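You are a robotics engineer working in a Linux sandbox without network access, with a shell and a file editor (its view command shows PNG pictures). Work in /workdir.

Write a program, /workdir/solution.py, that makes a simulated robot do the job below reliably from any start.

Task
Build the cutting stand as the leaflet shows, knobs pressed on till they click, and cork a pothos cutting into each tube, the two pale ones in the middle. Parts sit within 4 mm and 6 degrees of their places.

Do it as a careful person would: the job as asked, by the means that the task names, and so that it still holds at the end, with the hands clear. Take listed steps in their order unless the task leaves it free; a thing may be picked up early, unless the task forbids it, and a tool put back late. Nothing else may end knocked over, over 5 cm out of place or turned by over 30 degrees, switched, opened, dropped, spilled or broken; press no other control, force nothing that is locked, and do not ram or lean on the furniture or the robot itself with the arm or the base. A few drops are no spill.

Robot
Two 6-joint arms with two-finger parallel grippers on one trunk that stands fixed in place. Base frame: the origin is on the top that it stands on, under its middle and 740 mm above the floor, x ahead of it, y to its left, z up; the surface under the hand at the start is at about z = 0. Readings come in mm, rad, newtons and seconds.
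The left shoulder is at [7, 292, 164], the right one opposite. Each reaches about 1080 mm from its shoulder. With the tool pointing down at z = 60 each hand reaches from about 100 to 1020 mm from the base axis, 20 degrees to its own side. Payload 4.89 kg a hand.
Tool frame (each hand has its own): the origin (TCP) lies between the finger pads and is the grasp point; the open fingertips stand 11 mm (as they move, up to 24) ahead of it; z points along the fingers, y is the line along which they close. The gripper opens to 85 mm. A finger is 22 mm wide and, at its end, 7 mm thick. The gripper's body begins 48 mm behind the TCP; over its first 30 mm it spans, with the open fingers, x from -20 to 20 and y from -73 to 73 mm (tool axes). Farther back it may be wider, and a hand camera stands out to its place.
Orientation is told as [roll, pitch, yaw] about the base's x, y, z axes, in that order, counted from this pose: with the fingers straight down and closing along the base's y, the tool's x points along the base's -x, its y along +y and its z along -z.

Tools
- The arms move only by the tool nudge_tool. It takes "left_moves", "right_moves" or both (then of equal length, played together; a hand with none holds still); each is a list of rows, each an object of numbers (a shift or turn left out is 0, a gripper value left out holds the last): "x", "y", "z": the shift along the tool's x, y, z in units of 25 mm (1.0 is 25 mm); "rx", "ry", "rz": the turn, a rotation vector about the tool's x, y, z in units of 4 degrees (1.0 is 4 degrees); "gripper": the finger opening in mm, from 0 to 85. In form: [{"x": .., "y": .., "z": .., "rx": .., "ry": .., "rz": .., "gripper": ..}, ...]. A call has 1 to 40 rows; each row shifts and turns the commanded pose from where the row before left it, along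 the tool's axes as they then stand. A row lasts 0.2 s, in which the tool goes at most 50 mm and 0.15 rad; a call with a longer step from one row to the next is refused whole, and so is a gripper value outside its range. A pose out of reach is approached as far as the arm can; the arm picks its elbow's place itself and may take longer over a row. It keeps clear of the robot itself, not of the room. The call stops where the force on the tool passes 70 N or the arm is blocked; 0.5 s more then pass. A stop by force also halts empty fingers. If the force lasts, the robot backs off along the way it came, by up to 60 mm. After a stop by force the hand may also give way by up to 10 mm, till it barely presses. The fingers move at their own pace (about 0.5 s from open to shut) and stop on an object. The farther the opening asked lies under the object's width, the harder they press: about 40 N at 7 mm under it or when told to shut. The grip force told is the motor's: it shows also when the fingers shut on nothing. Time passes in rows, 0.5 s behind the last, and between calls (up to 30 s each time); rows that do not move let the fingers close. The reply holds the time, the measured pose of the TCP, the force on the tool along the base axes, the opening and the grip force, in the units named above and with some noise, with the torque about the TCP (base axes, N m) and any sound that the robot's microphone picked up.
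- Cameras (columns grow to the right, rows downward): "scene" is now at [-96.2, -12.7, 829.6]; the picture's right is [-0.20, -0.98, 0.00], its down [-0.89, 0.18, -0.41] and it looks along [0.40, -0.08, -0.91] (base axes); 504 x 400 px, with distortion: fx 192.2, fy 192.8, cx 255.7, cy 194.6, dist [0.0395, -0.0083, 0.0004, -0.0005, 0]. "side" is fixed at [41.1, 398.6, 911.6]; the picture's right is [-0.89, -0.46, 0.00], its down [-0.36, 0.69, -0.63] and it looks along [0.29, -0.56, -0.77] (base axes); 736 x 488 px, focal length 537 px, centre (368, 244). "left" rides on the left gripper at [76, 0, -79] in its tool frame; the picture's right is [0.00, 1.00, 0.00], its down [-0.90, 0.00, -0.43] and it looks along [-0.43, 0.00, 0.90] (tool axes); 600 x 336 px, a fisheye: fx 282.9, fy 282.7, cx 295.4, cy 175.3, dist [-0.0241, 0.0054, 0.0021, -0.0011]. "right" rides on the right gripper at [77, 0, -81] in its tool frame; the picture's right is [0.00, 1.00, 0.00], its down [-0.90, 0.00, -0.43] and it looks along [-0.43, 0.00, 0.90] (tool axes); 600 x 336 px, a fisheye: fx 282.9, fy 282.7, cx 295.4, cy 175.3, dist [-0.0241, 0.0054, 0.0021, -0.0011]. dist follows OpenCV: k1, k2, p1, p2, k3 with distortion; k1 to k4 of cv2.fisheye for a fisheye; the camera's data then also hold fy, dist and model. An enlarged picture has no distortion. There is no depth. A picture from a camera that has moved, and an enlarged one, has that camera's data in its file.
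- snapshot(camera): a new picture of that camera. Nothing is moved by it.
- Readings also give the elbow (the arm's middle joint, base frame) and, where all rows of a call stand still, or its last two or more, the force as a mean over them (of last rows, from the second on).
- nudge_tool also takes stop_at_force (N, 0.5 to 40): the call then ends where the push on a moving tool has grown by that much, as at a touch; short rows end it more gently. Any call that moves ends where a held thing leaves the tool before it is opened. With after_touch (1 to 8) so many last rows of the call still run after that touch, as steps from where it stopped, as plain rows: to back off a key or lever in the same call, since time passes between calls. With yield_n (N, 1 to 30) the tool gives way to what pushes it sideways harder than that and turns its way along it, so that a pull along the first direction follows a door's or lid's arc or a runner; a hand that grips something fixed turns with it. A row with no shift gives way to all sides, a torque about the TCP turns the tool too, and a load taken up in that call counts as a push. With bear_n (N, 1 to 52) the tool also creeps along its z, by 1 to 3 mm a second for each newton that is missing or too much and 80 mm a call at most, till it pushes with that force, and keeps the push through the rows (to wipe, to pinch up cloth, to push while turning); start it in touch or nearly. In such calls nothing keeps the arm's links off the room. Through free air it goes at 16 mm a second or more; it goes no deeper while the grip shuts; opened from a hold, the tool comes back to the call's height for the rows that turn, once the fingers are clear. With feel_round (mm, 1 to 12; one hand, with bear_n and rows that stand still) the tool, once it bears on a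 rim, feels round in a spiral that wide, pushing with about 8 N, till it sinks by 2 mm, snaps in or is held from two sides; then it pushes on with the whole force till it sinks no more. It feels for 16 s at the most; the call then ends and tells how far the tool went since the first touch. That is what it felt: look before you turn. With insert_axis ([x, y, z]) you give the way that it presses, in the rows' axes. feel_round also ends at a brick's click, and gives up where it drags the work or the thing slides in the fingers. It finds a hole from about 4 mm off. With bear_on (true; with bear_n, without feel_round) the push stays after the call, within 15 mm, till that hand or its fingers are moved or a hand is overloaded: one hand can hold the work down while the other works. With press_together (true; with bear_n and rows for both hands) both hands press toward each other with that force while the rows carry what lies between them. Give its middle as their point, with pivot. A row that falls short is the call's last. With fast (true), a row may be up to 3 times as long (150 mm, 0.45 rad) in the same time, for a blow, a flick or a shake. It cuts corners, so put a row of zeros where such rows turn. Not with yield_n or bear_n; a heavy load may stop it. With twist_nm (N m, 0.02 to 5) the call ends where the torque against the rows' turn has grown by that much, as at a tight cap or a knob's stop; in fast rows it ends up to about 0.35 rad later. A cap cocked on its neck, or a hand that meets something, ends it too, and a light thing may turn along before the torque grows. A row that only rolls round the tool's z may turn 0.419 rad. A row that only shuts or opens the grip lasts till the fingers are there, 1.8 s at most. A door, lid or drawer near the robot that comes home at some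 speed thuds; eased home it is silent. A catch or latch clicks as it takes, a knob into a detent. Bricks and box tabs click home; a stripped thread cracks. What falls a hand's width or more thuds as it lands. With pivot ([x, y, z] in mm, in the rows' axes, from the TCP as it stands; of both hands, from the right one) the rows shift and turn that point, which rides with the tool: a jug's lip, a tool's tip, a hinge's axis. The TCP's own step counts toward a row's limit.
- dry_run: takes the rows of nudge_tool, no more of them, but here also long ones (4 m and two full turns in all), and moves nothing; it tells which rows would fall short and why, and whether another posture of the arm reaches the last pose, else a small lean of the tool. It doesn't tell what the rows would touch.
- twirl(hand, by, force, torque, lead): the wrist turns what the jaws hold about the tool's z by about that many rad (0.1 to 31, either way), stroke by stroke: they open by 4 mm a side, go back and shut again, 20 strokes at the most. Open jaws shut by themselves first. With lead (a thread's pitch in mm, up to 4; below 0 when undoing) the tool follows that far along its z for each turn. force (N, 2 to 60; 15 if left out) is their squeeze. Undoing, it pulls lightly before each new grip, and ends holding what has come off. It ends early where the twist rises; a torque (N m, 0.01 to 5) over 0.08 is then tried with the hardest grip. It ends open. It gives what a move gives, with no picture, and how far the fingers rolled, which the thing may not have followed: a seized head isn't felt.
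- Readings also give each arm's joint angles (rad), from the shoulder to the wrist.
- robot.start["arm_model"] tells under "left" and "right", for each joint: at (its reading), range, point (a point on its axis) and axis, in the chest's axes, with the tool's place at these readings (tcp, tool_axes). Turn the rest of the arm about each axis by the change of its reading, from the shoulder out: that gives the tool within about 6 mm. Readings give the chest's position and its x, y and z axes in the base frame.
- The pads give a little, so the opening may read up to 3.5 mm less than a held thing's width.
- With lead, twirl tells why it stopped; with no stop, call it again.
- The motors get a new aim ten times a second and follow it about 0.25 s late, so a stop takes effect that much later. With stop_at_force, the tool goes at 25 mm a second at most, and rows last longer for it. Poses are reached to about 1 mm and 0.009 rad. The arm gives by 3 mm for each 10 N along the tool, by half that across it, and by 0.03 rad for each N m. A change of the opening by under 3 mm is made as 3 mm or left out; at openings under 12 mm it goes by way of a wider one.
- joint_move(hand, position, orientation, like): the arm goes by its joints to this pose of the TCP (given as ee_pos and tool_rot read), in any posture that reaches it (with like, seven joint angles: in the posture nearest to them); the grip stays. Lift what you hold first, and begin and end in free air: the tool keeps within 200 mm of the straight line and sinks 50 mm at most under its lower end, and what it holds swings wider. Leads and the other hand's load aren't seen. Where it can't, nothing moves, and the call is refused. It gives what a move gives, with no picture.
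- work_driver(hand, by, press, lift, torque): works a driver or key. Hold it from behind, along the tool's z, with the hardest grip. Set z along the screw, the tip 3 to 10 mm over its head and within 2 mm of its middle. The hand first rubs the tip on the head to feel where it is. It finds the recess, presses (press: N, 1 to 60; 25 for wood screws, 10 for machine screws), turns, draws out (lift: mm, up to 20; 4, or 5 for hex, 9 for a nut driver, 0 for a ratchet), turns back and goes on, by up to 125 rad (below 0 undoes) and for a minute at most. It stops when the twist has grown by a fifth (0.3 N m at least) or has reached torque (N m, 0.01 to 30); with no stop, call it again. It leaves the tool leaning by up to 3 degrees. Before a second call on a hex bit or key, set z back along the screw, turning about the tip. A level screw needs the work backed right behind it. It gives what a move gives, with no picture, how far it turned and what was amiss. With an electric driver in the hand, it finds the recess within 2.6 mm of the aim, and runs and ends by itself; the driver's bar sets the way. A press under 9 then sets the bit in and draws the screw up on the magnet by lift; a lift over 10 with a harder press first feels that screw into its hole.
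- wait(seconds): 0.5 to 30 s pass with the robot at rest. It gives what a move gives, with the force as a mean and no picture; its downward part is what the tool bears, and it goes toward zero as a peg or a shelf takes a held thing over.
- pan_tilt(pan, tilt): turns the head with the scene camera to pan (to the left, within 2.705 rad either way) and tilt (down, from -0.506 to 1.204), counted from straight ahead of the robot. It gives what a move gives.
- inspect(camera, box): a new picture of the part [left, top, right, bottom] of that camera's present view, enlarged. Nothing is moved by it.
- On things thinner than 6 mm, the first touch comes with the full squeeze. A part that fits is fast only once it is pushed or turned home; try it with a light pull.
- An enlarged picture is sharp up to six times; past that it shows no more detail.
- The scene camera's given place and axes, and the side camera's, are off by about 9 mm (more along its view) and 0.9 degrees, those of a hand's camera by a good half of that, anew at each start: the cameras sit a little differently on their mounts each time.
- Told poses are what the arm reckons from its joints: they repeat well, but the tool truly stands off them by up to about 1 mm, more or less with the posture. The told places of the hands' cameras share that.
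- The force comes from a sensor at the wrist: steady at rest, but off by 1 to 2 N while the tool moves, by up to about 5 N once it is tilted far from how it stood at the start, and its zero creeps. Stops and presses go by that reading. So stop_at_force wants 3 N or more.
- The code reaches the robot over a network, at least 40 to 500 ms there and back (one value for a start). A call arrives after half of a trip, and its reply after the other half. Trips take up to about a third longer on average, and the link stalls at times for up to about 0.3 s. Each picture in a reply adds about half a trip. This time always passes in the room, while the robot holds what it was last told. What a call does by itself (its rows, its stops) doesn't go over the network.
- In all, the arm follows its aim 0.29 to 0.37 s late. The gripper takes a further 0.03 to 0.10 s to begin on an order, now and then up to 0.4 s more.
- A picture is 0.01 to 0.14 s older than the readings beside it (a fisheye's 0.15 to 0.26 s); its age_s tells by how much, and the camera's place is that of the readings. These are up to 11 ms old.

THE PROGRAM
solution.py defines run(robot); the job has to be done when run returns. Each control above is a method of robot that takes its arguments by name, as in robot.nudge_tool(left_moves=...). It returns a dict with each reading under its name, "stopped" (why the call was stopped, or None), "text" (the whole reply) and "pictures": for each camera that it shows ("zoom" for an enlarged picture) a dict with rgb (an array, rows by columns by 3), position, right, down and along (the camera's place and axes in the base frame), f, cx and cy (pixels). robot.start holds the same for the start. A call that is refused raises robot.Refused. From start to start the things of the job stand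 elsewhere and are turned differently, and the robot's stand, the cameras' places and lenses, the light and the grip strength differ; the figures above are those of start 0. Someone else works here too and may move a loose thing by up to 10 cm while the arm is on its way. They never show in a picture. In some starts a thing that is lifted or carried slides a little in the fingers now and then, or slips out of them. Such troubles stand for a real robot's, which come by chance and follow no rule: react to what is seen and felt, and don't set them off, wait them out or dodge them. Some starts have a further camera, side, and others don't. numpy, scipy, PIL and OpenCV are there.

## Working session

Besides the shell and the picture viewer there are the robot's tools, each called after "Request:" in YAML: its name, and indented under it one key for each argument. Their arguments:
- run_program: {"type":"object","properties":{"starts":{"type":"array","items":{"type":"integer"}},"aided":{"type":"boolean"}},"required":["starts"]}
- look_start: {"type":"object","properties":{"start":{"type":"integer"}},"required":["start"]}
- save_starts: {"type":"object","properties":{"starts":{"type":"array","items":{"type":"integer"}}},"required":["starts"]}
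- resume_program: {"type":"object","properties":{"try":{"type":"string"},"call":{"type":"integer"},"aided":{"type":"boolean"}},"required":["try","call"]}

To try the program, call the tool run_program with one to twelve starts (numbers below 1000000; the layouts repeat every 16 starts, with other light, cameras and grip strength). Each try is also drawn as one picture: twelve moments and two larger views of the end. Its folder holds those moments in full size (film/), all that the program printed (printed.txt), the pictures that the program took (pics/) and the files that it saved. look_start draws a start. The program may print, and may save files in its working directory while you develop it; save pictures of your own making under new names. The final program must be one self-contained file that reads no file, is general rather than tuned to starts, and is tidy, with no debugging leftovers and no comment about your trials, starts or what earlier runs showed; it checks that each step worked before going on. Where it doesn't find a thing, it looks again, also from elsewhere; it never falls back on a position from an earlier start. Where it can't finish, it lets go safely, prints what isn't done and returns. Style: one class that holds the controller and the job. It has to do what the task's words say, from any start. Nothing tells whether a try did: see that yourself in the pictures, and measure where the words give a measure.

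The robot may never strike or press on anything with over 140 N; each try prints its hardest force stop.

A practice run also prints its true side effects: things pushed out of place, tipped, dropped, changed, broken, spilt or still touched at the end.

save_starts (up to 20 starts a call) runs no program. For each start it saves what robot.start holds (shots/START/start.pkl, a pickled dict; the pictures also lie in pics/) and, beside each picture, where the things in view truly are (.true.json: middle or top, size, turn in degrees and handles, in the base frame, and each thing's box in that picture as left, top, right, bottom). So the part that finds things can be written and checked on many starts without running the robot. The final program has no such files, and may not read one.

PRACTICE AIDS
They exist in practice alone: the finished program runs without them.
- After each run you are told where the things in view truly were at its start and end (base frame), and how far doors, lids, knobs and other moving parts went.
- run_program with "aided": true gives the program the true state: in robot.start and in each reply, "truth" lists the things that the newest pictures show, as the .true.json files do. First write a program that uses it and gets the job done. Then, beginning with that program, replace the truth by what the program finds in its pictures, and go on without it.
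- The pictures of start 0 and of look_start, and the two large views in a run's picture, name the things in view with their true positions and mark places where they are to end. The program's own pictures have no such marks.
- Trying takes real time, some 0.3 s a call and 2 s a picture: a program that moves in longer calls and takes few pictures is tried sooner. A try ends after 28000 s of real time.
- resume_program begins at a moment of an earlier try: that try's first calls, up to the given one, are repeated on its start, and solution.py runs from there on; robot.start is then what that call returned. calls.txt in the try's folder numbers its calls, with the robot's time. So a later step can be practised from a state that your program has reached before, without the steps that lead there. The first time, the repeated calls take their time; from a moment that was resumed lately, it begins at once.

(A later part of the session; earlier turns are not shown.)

```bash
cd /workdir; wc -l dev/p*.py; cat dev/script.py
```

```text
   343 dev/p1_geom.py
   350 dev/p2_vision.py
   191 dev/p3_parts.py
   291 dev/p4_find.py
   193 dev/p5_motion.py
   304 dev/p6_look.py
   624 dev/p7_job.py
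     4 dev/p8_run.py
    77 dev/p9_dev.py
     6 dev/pics.py
    14 dev/prep.py
  2397 total
CuttingStand(Rec(robot,0)).work()
```

```bash
cd /workdir; cat dev/p5_motion.py
```

```text
# ---------------------------------------------------------------- the robot at work

APPROACH, HOVER = 50, 14

# An arm at rest is folded on its own side, or swung inward where its shoulder's housing would be in the way.
FOLDED = {hand: np.array([swing, -0.45, 1.25, 0.8, np.pi / 2, 0]) for hand, swing in zip(HANDS, (-0.5, 0.3))}
SWUNG_IN = np.array([1.1, -0.1, 1.0, 2.1, np.pi / 2, 0])


class CuttingStand:
    """The controller of both arms, and the job."""

    def __init__(self, robot):
        self.robot, self.state = robot, robot.start
        self.arms = {hand: make_arm(hand, robot.start) for hand in HANDS}
        self.aim = {hand: self.tool(hand) for hand in HANDS}
        self.opening = {hand: 85.0 for hand in HANDS}
        self.load = {hand: np.zeros((0, 4)) for hand in HANDS}
        self.mount = {hand: np.linalg.inv(self.tool(hand)) @ told_camera(robot.start["pictures"][hand]) for hand in HANDS}
        self.eye = {hand: SimpleNamespace(fix=np.eye(4), cast=None) for hand in HANDS}
        self.blocks = {"trunk": trunk_blocks(self.arms.values()), "top": [block(pose(-500 * Z), (3000, 3000, 500))],
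                       "walls": wall_blocks(),
                       "unseen": [block(pose((510, 0, 0)), (220, 900, 200)), block(pose((680, 0, 0)), (70, 900, 268))]}
        self.rest = dict(FOLDED)
        self.random = np.random.default_rng(0)
        self.things, self.numbers, self.unseen = [], itertools.count(), np.ones(len(CELLS))
        self.last_seen, self.lost = {sort: [] for sort in KINDS}, []
        self.plinth = self.holder = self.rack = self.examined = None
        self.failures, self.bumps, self.clicks, self.holder_shift = [], {hand: [] for hand in HANDS}, 0, np.zeros(3)

    # ------------------------------------------------------------ moving

    def tool(self, hand):
        axes = Rotation.from_euler("xyz", self.state[hand + "_tool_rot"]).as_matrix() @ FINGERS_DOWN
        return pose(self.state[hand + "_ee_pos"], axes)

    def width(self, hand):
        return self.state[hand + "_grip_width"]

    def joints(self, hand):
        return joints_for(self.arms[hand], self.aim[hand][None])[0][0]

    def squeezes(self, hand):
        return self.state[hand + "_finger_force"] > 0.6

    def holds(self, hand):
        """Whether the fingers press on something; they are given a moment to settle before the answer is no."""
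        if not self.squeezes(hand):
            self.settle(hand)
        return self.squeezes(hand)

    def send(self, hand, poses, opening=None, **options):
        """Plays tool poses, one a row. Returns why the robot stopped early, or None."""
        stopped = None
        while len(poses) and not stopped:
            poses = in_rows([self.aim[hand], *poses])
            now, poses = poses[:40], poses[40:]
            rows = [row_between(A, B) for A, B in zip([self.aim[hand], *now], now)]
            if opening is not None:
                rows[0]["gripper"] = self.opening[hand] = float(opening)
            self.state = self.robot.nudge_tool(**{hand + "_moves": rows}, **options)
            tool, stopped, opening = self.tool(hand), self.state["stopped"], None
            self.clicks += "heard:" in self.state["text"] and "snap" in self.state["text"]
            off, twist = apart(now[-1], tool)
            self.aim[hand] = tool if stopped or off > 2.5 or twist > 1.2 else now[-1].copy()
            if stopped and "left the tool" in stopped and self.squeezes(hand):
                passed = np.argmin([sum(apart(T, tool)) for T in now])
                poses, stopped = np.concatenate([now[max(passed, 1):], poses]), None
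        return stopped

    def slide(self, hand, goal, speed=150, **options):
        """Moves the tool on a straight line, at this speed in mm a second."""
        way, twist = apart(self.aim[hand], goal)
        rows = int(np.ceil(max(way / (0.2 * speed), twist / 7, 1)))
        return self.send(hand, between(self.aim[hand], goal, np.arange(1, rows + 1) / rows), **options)

    def grip(self, hand, opening):
        self.send(hand, [self.aim[hand]], opening)

    def settle(self, hand):
        self.send(hand, [self.aim[hand]] * 2)

    def obstacles(self, without=()):
        return [b for name, blocks in self.blocks.items() if name not in without for b in blocks]

    def obstacles_for(self, hand, without=()):
        """What a hand has to keep clear of while the other arm is at rest."""
        return self.obstacles(without) + self.arm_blocks(other(hand), self.rest[other(hand)])

    def arm_blocks(self, hand, Q):
        T, joints = arm_at(self.arms[hand], Q[None])
        blocks = [rod(a[0], b[0], radius + 20) for a, b, radius, _ in arm_rods(self.arms[hand], joints)]
        blocks += ball_blocks(T[0], self.load[hand][::len(self.load[hand]) // 12 + 1], 25)
        return blocks + [block(T[0] @ pose((20, 0, -65)), (70, 65, 85), 25)]

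    def clearance(self, hand, Q, balls, blocks):
        """How far the arm and the balls on its tool stay from the blocks and the arm, for each row of joint angles."""
        T, joints = arm_at(self.arms[hand], Q)
        rods = arm_rods(self.arms[hand], joints)
        (centres, radii), at = arm_balls(rods), placed_balls(T, balls)
        upper, wrist = rods[0][3] + rods[1][3], rods[-1][3]
        least = np.minimum(gap(at, balls[:, 3], blocks), gap(centres[:, upper:], radii[upper:] + 8, blocks))
        foreign = [b for b in blocks if not any(b is own for own in self.blocks["trunk"])]
        for shoulder in ((centres[:, :upper], radii[:upper] + 8), keel_balls(self.arms[hand], joints)):
            least = np.minimum(least, 5 * gap(*shoulder, foreign))
        for a, b, radius, _ in rods[:2] + rods[3:4]:
            least = np.minimum(least, rod_gap(at, balls[:, 3], a, b, radius + 10))
        for a, b, radius, _ in rods[:2]:
            least = np.minimum(least, rod_gap(centres[:, -wrist:], radii[-wrist:], a, b, radius + 12))
        for bump in self.bumps[hand]:
            least = np.minimum(least, 10 * joint_span(Q, bump) - 50)
        return least

    def room_at(self, hand, T, balls, blocks):
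        """The clearance at each of the tool poses; far below zero where a pose is out of reach."""
        Q, reached = joints_for(self.arms[hand], T)
        room = np.full(len(T), -1e3)
        if reached.any():
            room[reached] = self.clearance(hand, Q[reached], balls, blocks)
        return room

    def route(self, hand, goal, opening, tries, care=1.0):
        """Joint angles, closely spaced, along a free way to the goal pose; None if no way is found.

        Away from its ends, the way keeps more and more clear of all that is known, and high over what isn't.
        """
        arm, ends = self.arms[hand], np.stack([self.aim[hand], goal])
        (first, last), (_, reached) = joints_for(arm, ends)
        balls = np.vstack([pad_balls(opening), hand_balls(opening), self.load[hand]])
        blocks = self.obstacles() + self.arm_blocks(other(hand), self.joints(other(hand)))
        rooms, heights = self.clearance(hand, np.stack([first, last]), balls, blocks), lowest(ends, balls)

        def free_part(a, b):
            Q = np.linspace(a, b, int(joint_span(a, b)) + 2)
            T = arm_at(arm, Q)[0]
            off = np.linalg.norm(T[:, None, :3, 3] - ends[:, :3, 3], axis=2)
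            free = self.clearance(hand, Q, balls, blocks) >= np.minimum(25 * care, (rooms + 0.1 * care * off).min(1)) - 1.5
            free &= lowest(T, balls) >= care * np.minimum(140, (heights + 0.25 * off).min(1) - 15)
            free &= np.abs(joints_for(arm, T)[0] - Q).max(1) < 0.01
            return Q[:np.argmin([*free, False])]

        def waypoint(turns, corner):
            """Above the ends at first; then near the corner, or on the way from it to a posture with the hand high."""
            T = arm_at(arm, corner[None])[0]
            by = (60, 140, 260)[turns] * Z if turns < 3 else self.random.uniform((-120, -120, -20), (120, 120, 160))
            (near,), (fine,) = joints_for(arm, shifted(T, by))
            high = self.random.uniform((-0.6, -0.4, 0.9, 0.8, 1.2, -2), (1.2, 0.5, 2.0, 2.2, 1.9, 2))
            return near if fine and (turns < 3 or turns % 2) else corner + (high - corner) * self.random.uniform(0.2, 1, 6)

        return connect(first, last, free_part, waypoint, tries) if reached and rooms[1] > -3 else None

    def travel(self, hand, goal, opening=None, alone=True, tries=120):
        """Takes the tool round everything known to the goal pose. Returns whether it got there."""
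        if alone:
            self.park(other(hand))
        if opening is not None and opening < self.width(hand) - 5:
            self.grip(hand, opening)
        widest = min(max(opening or 0, self.width(hand)), 85)
        Q = self.route(hand, goal, widest, tries)
        if Q is None and tries > 50:
            Q = self.route(hand, goal, widest, tries, care=0.35)
        if Q is None:
            return False
        T = arm_at(self.arms[hand], Q)[0]
        spins = Rotation.from_matrix(T[:-1, :3, :3].transpose(0, 2, 1) @ T[1:, :3, :3]).magnitude()
        steps = np.maximum(np.linalg.norm(np.diff(T[:, :3, 3], axis=0), axis=1) / 45, spins / 0.135)
        gone = np.r_[0, np.cumsum(np.maximum(steps, np.abs(np.diff(Q, axis=0)).max(1) / 0.2) + 1e-9)]
        rows = np.arange(int(np.ceil(gone[-1])) + 2)
        pace = np.minimum(1, np.minimum(rows + 1, len(rows) - rows) / 3)
        marks = np.cumsum(pace) / pace.sum() * gone[-1]
        poses = arm_at(self.arms[hand], np.column_stack([np.interp(marks, gone, q) for q in Q.T]))[0]
        poses[-1] = goal
        stopped = self.send(hand, [*poses, goal], opening)
        if stopped and "left the tool" not in stopped:
            log('  BUMP', hand, stopped)
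            self.bumps[hand].append(self.joints(hand))
            gone = joint_span(Q, self.joints(hand)).argmin()
            self.send(hand, T[max(gone - 12, 0):gone][::-2])
        off, twist = apart(goal, self.tool(hand))
        return not stopped and off < 4 and twist < 2

    def rest_clear_of(self, place):
        """Chooses the postures of rest that leave room at this place."""
        for hand in HANDS:
            self.rest[hand] = SWUNG_IN if gap(place[None, None], np.zeros(1), self.arm_blocks(hand, FOLDED[hand])[:1]) < 90 else FOLDED[hand]

    def park(self, hand):
        """Takes the arm to its posture of rest, if it isn't there yet."""
        rest = arm_at(self.arms[hand], self.rest[hand][None])[0][0]
        return apart(rest, self.aim[hand])[0] < 5 or self.travel(hand, rest, alone=False)
```

```bash
cd /workdir; cat dev/p7_job.py | head -330
```

```text
    # ------------------------------------------------------------ planning

    def ease(self, hand, poses, way, without, spare=0.0):
        """How well the open hand comes to each pose along its fingers, up to 2; far below zero if it doesn't."""
        pads, body = np.vstack([pad_balls(way.opening), pad_balls(way.width)]), hand_balls(way.opening)
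        blocks, top = self.obstacles_for(hand, [*without, "top"]), self.blocks["top"]
        alive, room = np.flatnonzero(gap(placed_balls(poses, pads), pads[:, 3], top) > 1), np.full(len(poses), -9.0)
        tips = rest = np.full(len(alive), 1e3)
        for back in (0, 22, APPROACH):
            T = poses[alive] @ pose(-back * Z)
            tips = np.minimum(tips, gap(placed_balls(T, pads), pads[:, 3], blocks))
            rest = np.minimum(rest, self.room_at(hand, T, body, blocks + top))
            free = (tips > 0.5 + spare / 2) & (rest > 1.5 + spare)
            alive, tips, rest = alive[free], tips[free], rest[free]
        stretch = 1 - ramp(joints_for(self.arms[hand], poses[alive])[0][:, 2], 0.3, 0.9)
        room[alive] = np.minimum(tips, 6) / 6 + np.minimum(rest, 24) / 24 - stretch
        for side, failed in self.failures:
            room -= (side == hand) * np.exp(-np.linalg.norm((poses - failed)[:, :3] * (3, 3, 3, 0.05), axis=(1, 2)))
        return room

    def put_ease(self, hand, thing, held, way, places, height, spare=0.0):
        """The tool poses that let the held thing down to these places from this height, and the ease of each."""
        puts = places @ np.linalg.inv(held)
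        without = [thing.name] + [tube.name for tube in self.all_of("tube") if tube.on is self.plinth
                                  and np.linalg.norm(tube.T[:2, 3] - places[0, :2, 3]) < 5]
        room = self.ease(hand, puts, way, without, spare)
        free = np.flatnonzero(room > -5)
        over = self.room_at(hand, shifted(puts[free], height * Z), hand_balls(way.width), self.obstacles_for(hand, without))
        room[free[over < 3 + spare]] = -9
        return puts, room

    def seat_ease(self, hand, thing, way, seat):
        """How well the hand, holding the thing in this way, sets it into the seat."""
        places, height = self.plinth.T @ seat @ thing.kind.rolls, thing.kind.entry + HOVER
        return self.put_ease(hand, thing, np.linalg.inv(way.poses[0]), way, places, height, 1.5)[1].max()

    def take_ease(self, hand, thing, way, places):
        """How well the hand takes the thing from each of these places, by the steepest pose of this way."""
        takes = places[:, None] @ way.poses
        return self.ease(hand, takes[np.arange(len(places)), takes[:, :, 2, 2].argmin(1)], way, [thing.name])

    def outlook(self, thing, places):
        """How well the thing could later be taken from each of these places, by a grasp that serves to seat it."""
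        seats = [seat for sort, seat, shade in STEPS if (sort, shade) == (thing.sort, thing.shade)]
        seat, best = min(seats, key=lambda seat: self.fitted(thing.sort, seat) is not None), np.full(len(places), -4.0)
        rest, self.rest = self.rest, dict(FOLDED)
        self.blocks["stand"] = [block(self.plinth.T @ pose(70 * Z), (175, 23, 70))] * (thing.sort == "cutting")
        for hand in HANDS:
            ways = [(self.seat_ease(hand, thing, way, seat) - way.cost, way) for way in thing.kind.grasps if way.cost < 1.25]
            for score, way in sorted(ways, key=lambda pair: -pair[0])[:4]:
                best = np.maximum(best, score + self.take_ease(hand, thing, way, places))
        self.rest, self.blocks["stand"] = rest, []
        return best

    def openness(self, thing, places):
        """How easy the thing would be to take at each of these places; where it couldn't be, how much room is round it."""
        blocks = self.obstacles([thing.name, "top"]) + [b for hand in HANDS for b in self.arm_blocks(hand, self.rest[hand])]
        room = gap(placed_balls(places, thing.kind.balls[[0]] if thing.sort == "cutting" else thing.kind.balls).mean(1)[:, None]
                   + COLUMN[:, :3], COLUMN[:, 3], blocks)
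        narrow = [way for way in thing.kind.grasps if way.opening < way.width + 10]
        scores = [self.take_ease(hand, thing, way, places) - way.cost for hand in HANDS for way in narrow[2::3]]
        return np.minimum(room, 20) / 25 + np.maximum(np.max(scores, 0), -2)

    def best_takes(self, thing, frame, ways, hands, without):
        """For each hand and each of the ways, told in this frame, of taking the thing: the best tool pose, if any."""
        options = []
        for hand, way in itertools.product(hands, ways):
            takes = frame @ way.poses
            scores = self.ease(hand, takes, way, without) - way.cost - 0.3 * (1 + takes[:, 2, 2])
            if thing.sort == "cutting" and without:
                balls = np.vstack([pad_balls(way.opening), hand_balls(way.opening)])
                scores += np.minimum(gap(placed_balls(takes, balls), balls[:, 3], self.blocks[thing.name][-1:]), 0) / 20
            take = takes[scores.argmax()]
            options.append(SimpleNamespace(hand=hand, way=way, score=scores.max(), take=take, held=np.linalg.inv(take) @ thing.T))
        return [option for option in options if option.score > -4]

    def passes(self, thing, option, shifts):
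        """Whether the hand can move from the option's pose through these shifts."""
        balls = np.vstack([pad_balls(option.way.width), hand_balls(option.way.width)])
        riders = [rider.name for rider in self.things if rider.on is thing]
        return self.room_at(option.hand, track(option.take, shifts), balls, self.obstacles_for(option.hand, [thing.name, "top", *riders])).min() > 0

    def brushing(self, thing, poses):
        """How much the thing would brush its neighbours on its way through these poses."""
        riders = [rider.name for rider in self.things if rider.on is thing]
        at = placed_balls(poses, thing.kind.balls).reshape(-1, 1, 3)
        room = gap(at, np.zeros(1), self.obstacles([thing.name, "top", *riders])).reshape(len(poses), -1)
        depth = np.maximum(thing.kind.balls[:, 3] - room, 0)
        return np.maximum(depth - depth[0], 0).max(0).sum() / 15

    def way_out(self, thing, option):
        """Shifts that lift the thing from among its neighbours or out of its hole, and what they cost."""
        if thing.on:
            ways = [[(60 if thing.on is self.rack else thing.kind.entry + 18) * thing.T[:3, 2]]]
        else:
            slides = [far * aside + 3 * Z for far in (25, 55, 95) for aside in level_ways(thing.T, 45)]
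            ways = [[60 * Z]] + [[slide, slide + 60 * Z] for slide in slides]
        best = (None, 9.0)
        for shifts in ways:
            if best[1] > 0.2 and self.passes(thing, option, shifts):
                cost = 0 if thing.on else self.brushing(thing, track(thing.T, shifts))
                best = min(best, (shifts, cost + (len(shifts) - 1) * np.linalg.norm(shifts[0]) / 150), key=lambda way: way[1])
        return best

    def plan(self, thing, seat=None, hands=HANDS):
        """The best grasp by which a hand takes the thing and, if a seat is given, sets it there; None if there is none."""
        self.rest_clear_of(thing.T[:3, 3])
        options = self.best_takes(thing, thing.T, thing.kind.grasps, hands, [thing.name])
        for option in options * (seat is not None):
            option.score += self.seat_ease(option.hand, thing, option.way, seat)
        options = sorted((option for option in options if option.score > -4), key=lambda option: -option.score)[:6]
        for option in options:
            option.lift, cost = self.way_out(thing, option)
            option.score -= cost
        return max((option for option in options if option.lift), key=lambda option: option.score, default=None)

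    def plan_push(self, thing):
        """The best push by shut fingers that takes the thing toward the open; None if there is none."""
        self.rest_clear_of(thing.T[:3, 3])
        if thing.sort == "cutting":
            levers = carry(thing.T, np.array([(8, 65), (25, 65), (-22, 65), (-45, 65), (75, -30)])[..., None] * Z)
        else:
            levers = [(aim, None) for aim in self.marks_of(thing)[1:4]]
        tries = [(aim, way, far, pushed(thing.T, aim, pivot, far * way))
                 for (aim, pivot), way, far in itertools.product(levers, level_ways(thing.T, 30), (25, 50, 80))
                 if thing.sort != "cutting" or unit(thing.T[:3, 3] - aim) @ way > -0.3 or abs((aim - thing.T[:3, 3]) @ thing.T[:3, 2]) < 10]
        gains = self.openness(thing, np.stack([path[-1] for *_, path in tries]))
        gains -= [far / 100 + 0.5 * self.brushing(thing, path) for _, _, far, path in tries]
        best, takes = SimpleNamespace(score=-9, hand=None), {}
        for gain, (aim, way, far, path) in sorted(zip(gains, tries), key=lambda pair: -pair[0]):
            if gain + 1 > best.score and (key := (*aim, *way)) not in takes:
                takes[key] = self.best_takes(thing, pose(aim, axes_along(Z, way)), [PUSHES], HANDS, [])
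            for option in takes[key] if gain + 1 > best.score else ():
                slide = (far + (aim - carry(option.take, fingertip(PUSHES.width) * Z)) @ way - 18) * way
                if gain + option.score > best.score and self.passes(thing, option, [slide]):
                    best = SimpleNamespace(**{**vars(option), "score": gain + option.score, "lift": [slide], "end": path[-1]})
        return best if best.hand else None

    def plan_shove(self, slides):
        """The best grasp for sliding the holder by one of these shifts, each given with its gain; None if there is none."""
        holder, best = self.holder, SimpleNamespace(score=-np.inf, hand=None)
        options = self.best_takes(holder, holder.T, holder.kind.grasps, HANDS, [holder.name])
        for gain, slide in slides:
            gain -= self.brushing(holder, track(holder.T, [slide])) / 2
            for option in options:
                if gain + option.score > best.score and self.passes(holder, option, [slide]):
                    best = SimpleNamespace(**{**vars(option), "score": gain + option.score, "lift": [slide]})
        return best if best.hand else None

    def helpful_slides(self, thing):
        """The shifts of the holder that would leave more room to take the thing, as (gain, shift)."""
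        holder, home, slides = self.holder, self.holder.T, []
        solid = self.obstacles([holder.name, "top", *(cutting.name for cutting in self.all_of("cutting"))])
        for slide in [0 * X] + [home[:3, :3] @ (far * aside) for far in (35, 65, 100, 140) for aside in level_ways(home, 30)]:
            if not slides or gap(placed_balls(track(home, [slide])[1:], holder.kind.balls), holder.kind.balls[:, 3], solid).min() > 4:
                self.note(holder, shifted(home, slide))
                slides.append((self.openness(thing, thing.T[None])[0] - np.linalg.norm(slide) / 100, slide))
        self.note(holder, home)
        return [(gain, slide) for gain, slide in slides if gain > slides[0][0] + 0.7]

    def free_spots(self, thing, near):
        """Level poses on the top at which the thing could rest clear of all else, the best first, and how good they are."""
        spots = ground(((120, 620), (-470, 330)))[::10, ::10].reshape(-1, 3)
        spots = np.stack([flat_pose(*spot, yaw) for spot in spots for yaw in range(0, 360, 45)])
        blocks = self.obstacles([thing.name, "top"]) + [block(self.plinth.T, (200, 60, 100))]
        blocks += [rod(arm.base * (1, 1, 0), arm.base, 170) for arm in self.arms.values()]
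        balls, places = thing.kind.balls[::len(thing.kind.balls) // 12 + 1], spots @ thing.kind.rests[0]
        room = gap(placed_balls(places, balls), balls[:, 3], blocks)
        room = np.minimum(room, 50) + 0.5 * np.minimum(gap(places[:, None, :3, 3], np.zeros(1), blocks), 100) - 1e3 * (room < 8)
        waiting = [b for sort in ("upright", "rail", "knob", "cutting") for part in self.unfitted(sort) for b in self.blocks[part.name]]
        merit = room / 40 + np.minimum(gap(placed_balls(places, balls), balls[:, 3], waiting), 60) / 15
        merit -= np.linalg.norm(places[:, :3, 3] - near, axis=1) / 500
        order = np.argsort(-merit)[:min(400, np.sum(merit > -5))]
        return spots[order], merit[order]

    # ------------------------------------------------------------ taking and setting down

    def in_place(self, thing, view):
        """Whether a last view from just before the grasp still shows the thing where it was."""
        if thing.sort == "cutting":
            body = carry(thing.T, np.outer(np.linspace(3 if thing.on else -80, 14, 32), Z))
            colour = np.maximum(*(tint_at([view], name, body)[0] for name in ("cork", "stem")))
            share = np.mean(colour[sighted(view, body)[1]].tolist() + [1])
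        else:
            subject = thing.on if thing.sort == "tube" else thing
            share = abs(fit(subject.kind.shape, subject.T, [view], ON_TOP, (3, 2), firmness=30.0)[1]) if subject else 1
        log('  in place', round(share, 2))
        return share > (0.3 if thing.sort in ("knob", "holder") or thing.tries > 3 else 0.6)

    def reach_for(self, thing, plan):
        """Brings the open fingers round the thing. Returns whether they got there without meeting anything."""
        hand, self.examined = plan.hand, None
        log('  reach', thing.name, hand, 'w', plan.way.width, plan.way.opening, 'tilt', round(angle_between(plan.held[:3, 2], -Z)), fmt(plan.take), 'score', round(plan.score, 2), np.round(plan.lift[0]))
        thing.tries += 1
        self.failures.append((hand, plan.take))
        if not self.travel(hand, plan.take @ pose(-APPROACH * Z), plan.way.opening):
            log('  no way to the grasp')
            return False
        if not self.in_place(thing, self.shoot(hand, [thing.name, *([thing.on.name] if thing.on else [])])):
            return False
        if self.slide(hand, plan.take, 25, stop_at_force=5 if thing.sort == "cutting" else 10):
            self.release(hand, plan.way.opening)
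            return False
        return True

    def pick(self, thing, plan):
        """Takes the thing by the planned grasp and lifts it. Returns whether the hand holds it."""
        hand, way = plan.hand, plan.way
        if not self.reach_for(thing, plan):
            return False
        for under in thing.kind.closing:
            self.grip(hand, way.width - under)
            if thing.sort == "cutting" and self.squeezes(hand):
                self.settle(hand)
                if self.state[hand + "_finger_force"] > 1.4:
                    break
        if not self.holds(hand) or abs(self.width(hand) - way.width + 1) > (9 if thing.sort == "cutting" else 4):
            log('  grasp failed')
            self.release(hand, way.opening)
            if thing.sort == "tube" and thing.tries > 1:
                self.forget(thing, thing.T[:3, 3])
            return False
        self.failures.pop()
        off = twist_between(plan.held, np.linalg.inv(self.tool(hand)) @ thing.T)
        self.note_hold(hand, thing, twisted(plan.held, off * (1, 0, 1, 0, 1, 0)))
        origin = thing.T
        self.note(thing, None)
        self.shoot(hand); log('  HOLD0', thing.name, self.robot.n, np.round(thing.held[:3].ravel(), 4).tolist())
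        for shift in plan.lift:
            self.slide(hand, shifted(plan.take, shift), 70)
            if not self.still_held(hand, thing, origin):
                return False
        return True

    def shove(self, slides):
        """Slides the holder by the best of these shifts, or first takes a cutting out of its way. Returns whether either was tried."""
        plan, holder = self.plan_shove(slides), self.holder
        log('SHOVE', len(slides), plan and round(plan.score, 2), plan and np.round(plan.lift[0]))
        if plan is None:
            return False
        ahead = self.cuttings_near([b for T in track(holder.T, plan.lift)[1::2] for b in boxes(HOLDER, T)], -3)
        ahead = [cutting for cutting in ahead if cutting.tries < 2 and (take := self.plan(cutting)) and take.score > 0]
        if ahead:
            self.move_aside(ahead)
            return True
        if not self.reach_for(holder, plan):
            self.follow(plan.hand, holder)
            return True
        before = holder.T
        self.grip(plan.hand, plan.way.width - holder.kind.closing[0])
        if self.holds(plan.hand):
            self.failures.pop()
            self.slide(plan.hand, shifted(plan.take, plan.lift[0]), 25, stop_at_force=10)
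            self.note(holder, shifted(before, (self.tool(plan.hand) - plan.take)[:3, 3] * (1, 1, 0)))
        self.release(plan.hand, plan.way.opening)
        self.follow(plan.hand, holder)
        self.holder_shift += (holder.T - before)[:3, 3]
        return True

    def push(self, thing):
        """Pushes a thing that can't be taken toward the open."""
        plan = self.plan_push(thing)
        log('RAKE', thing.name, plan and round(plan.score, 2), plan and np.round(plan.lift[0]), plan and np.round(carry(np.linalg.inv(thing.T) @ plan.take, 24 * Z)))
        if plan is None:
            thing.tries += 2
            if thing.tries > 5:
                self.forget(thing, thing.T[:3, 3])
        elif self.reach_for(thing, plan):
            self.slide(plan.hand, shifted(plan.take, plan.lift[0]), 20, stop_at_force=4)
            share = apart(self.tool(plan.hand), plan.take)[0] / np.linalg.norm(plan.lift[0])
            self.note(thing, between(thing.T, plan.end, [share])[0])
            self.release(plan.hand, plan.way.opening)

    def note_hold(self, hand, thing, held):
        thing.held = held
        self.load[hand] = np.column_stack([carry(held, thing.kind.balls[:, :3]), thing.kind.balls[:, 3]])

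    def still_held(self, hand, thing, origin=None):
        """Whether the thing is still in the fingers; if not, it is taken to be back at its origin, or lost below them."""
        if len(self.load[hand]) and not self.holds(hand):
            if origin is None:
                self.forget(thing, self.tool(hand)[:3, 3] * (1, 1, 0))
            else:
                log('  SLIP', thing.name)
                self.note(thing, origin)
            self.load[hand], above = np.zeros((0, 4)), shifted(self.aim[hand], 50 * Z)
            if self.room_at(hand, above[None], hand_balls(self.width(hand)), self.obstacles_for(hand)) > 5:
                self.slide(hand, above, 80)
        return len(self.load[hand]) > 0

    def bring(self, hand, thing, goal):
        """Carries the held thing till the tool is at the goal. Returns whether it got there, still holding it."""
        arrived = self.travel(hand, goal)
        if not arrived: log('  not brought', self.state['stopped'], np.round(apart(goal, self.tool(hand))))
        return self.still_held(hand, thing) and arrived

    def release(self, hand, opening):
        """Opens the fingers and draws them back."""
        self.grip(hand, opening)
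        self.load[hand] = np.zeros((0, 4))
        self.slide(hand, self.aim[hand] @ pose(-APPROACH * Z), 80)

    def see_hold(self, hand, thing, own):
        """Lets the other hand look at the held thing from the side, and notes how it sits in the fingers.

        Returns by how much that moves its lower end; None if the views don't tell.
        """
        rest, tool, before = self.rest[hand], self.tool(hand), thing.held
        self.rest[hand], thing.T = self.joints(hand), tool @ before
        veil(own, self.screens())
        views = self.look_at(other(hand), thing, 3, [own])
        middle, fits = carry(thing.T, 8 * Z) if thing.sort == "cutting" else carry(tool, 14 * Z), []
        for degrees in (0, -14, 14, -28, 28, -44, 44, -60, 60, -78, 78):
            T = pose(middle, turn(tool[:3, 1], degrees)) @ pose(-middle) @ thing.T
            if thing.sort in ("cutting", "tube"):
                fits.append((fit_stem if thing.sort == "cutting" else fit_tube)(T, views))
            else:
                fits.append(fit(thing.kind.shape, T, views, FREE, (10, 6, 3, 2), firmness=2.0))
        T, share = max(fits, key=lambda found: found[1] - apart(found[0], thing.T)[1] / 500)
        log('  see hold', len(views), round(share, 2), np.round(twist_between(before, np.linalg.inv(tool) @ T) * (1, 1, 1, 57, 57, 57), 1), [(round(s, 2), round(apart(F, thing.T)[1])) for F, s in fits])
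        self.rest[hand], thing.T = rest, None
        if len(views) < 2 or share < (0.35 if thing.sort == "cutting" else 0.5):
            return None
        self.note_hold(hand, thing, np.linalg.inv(tool) @ T)
        end = thing.kind.balls[:, 2].min() * Z
        return np.linalg.norm(carry(thing.held, end) - carry(before, end))

    def set_down(self, hand, thing, way):
        """Lays the held thing on a free part of the top; failing that, on what lies below it."""
```

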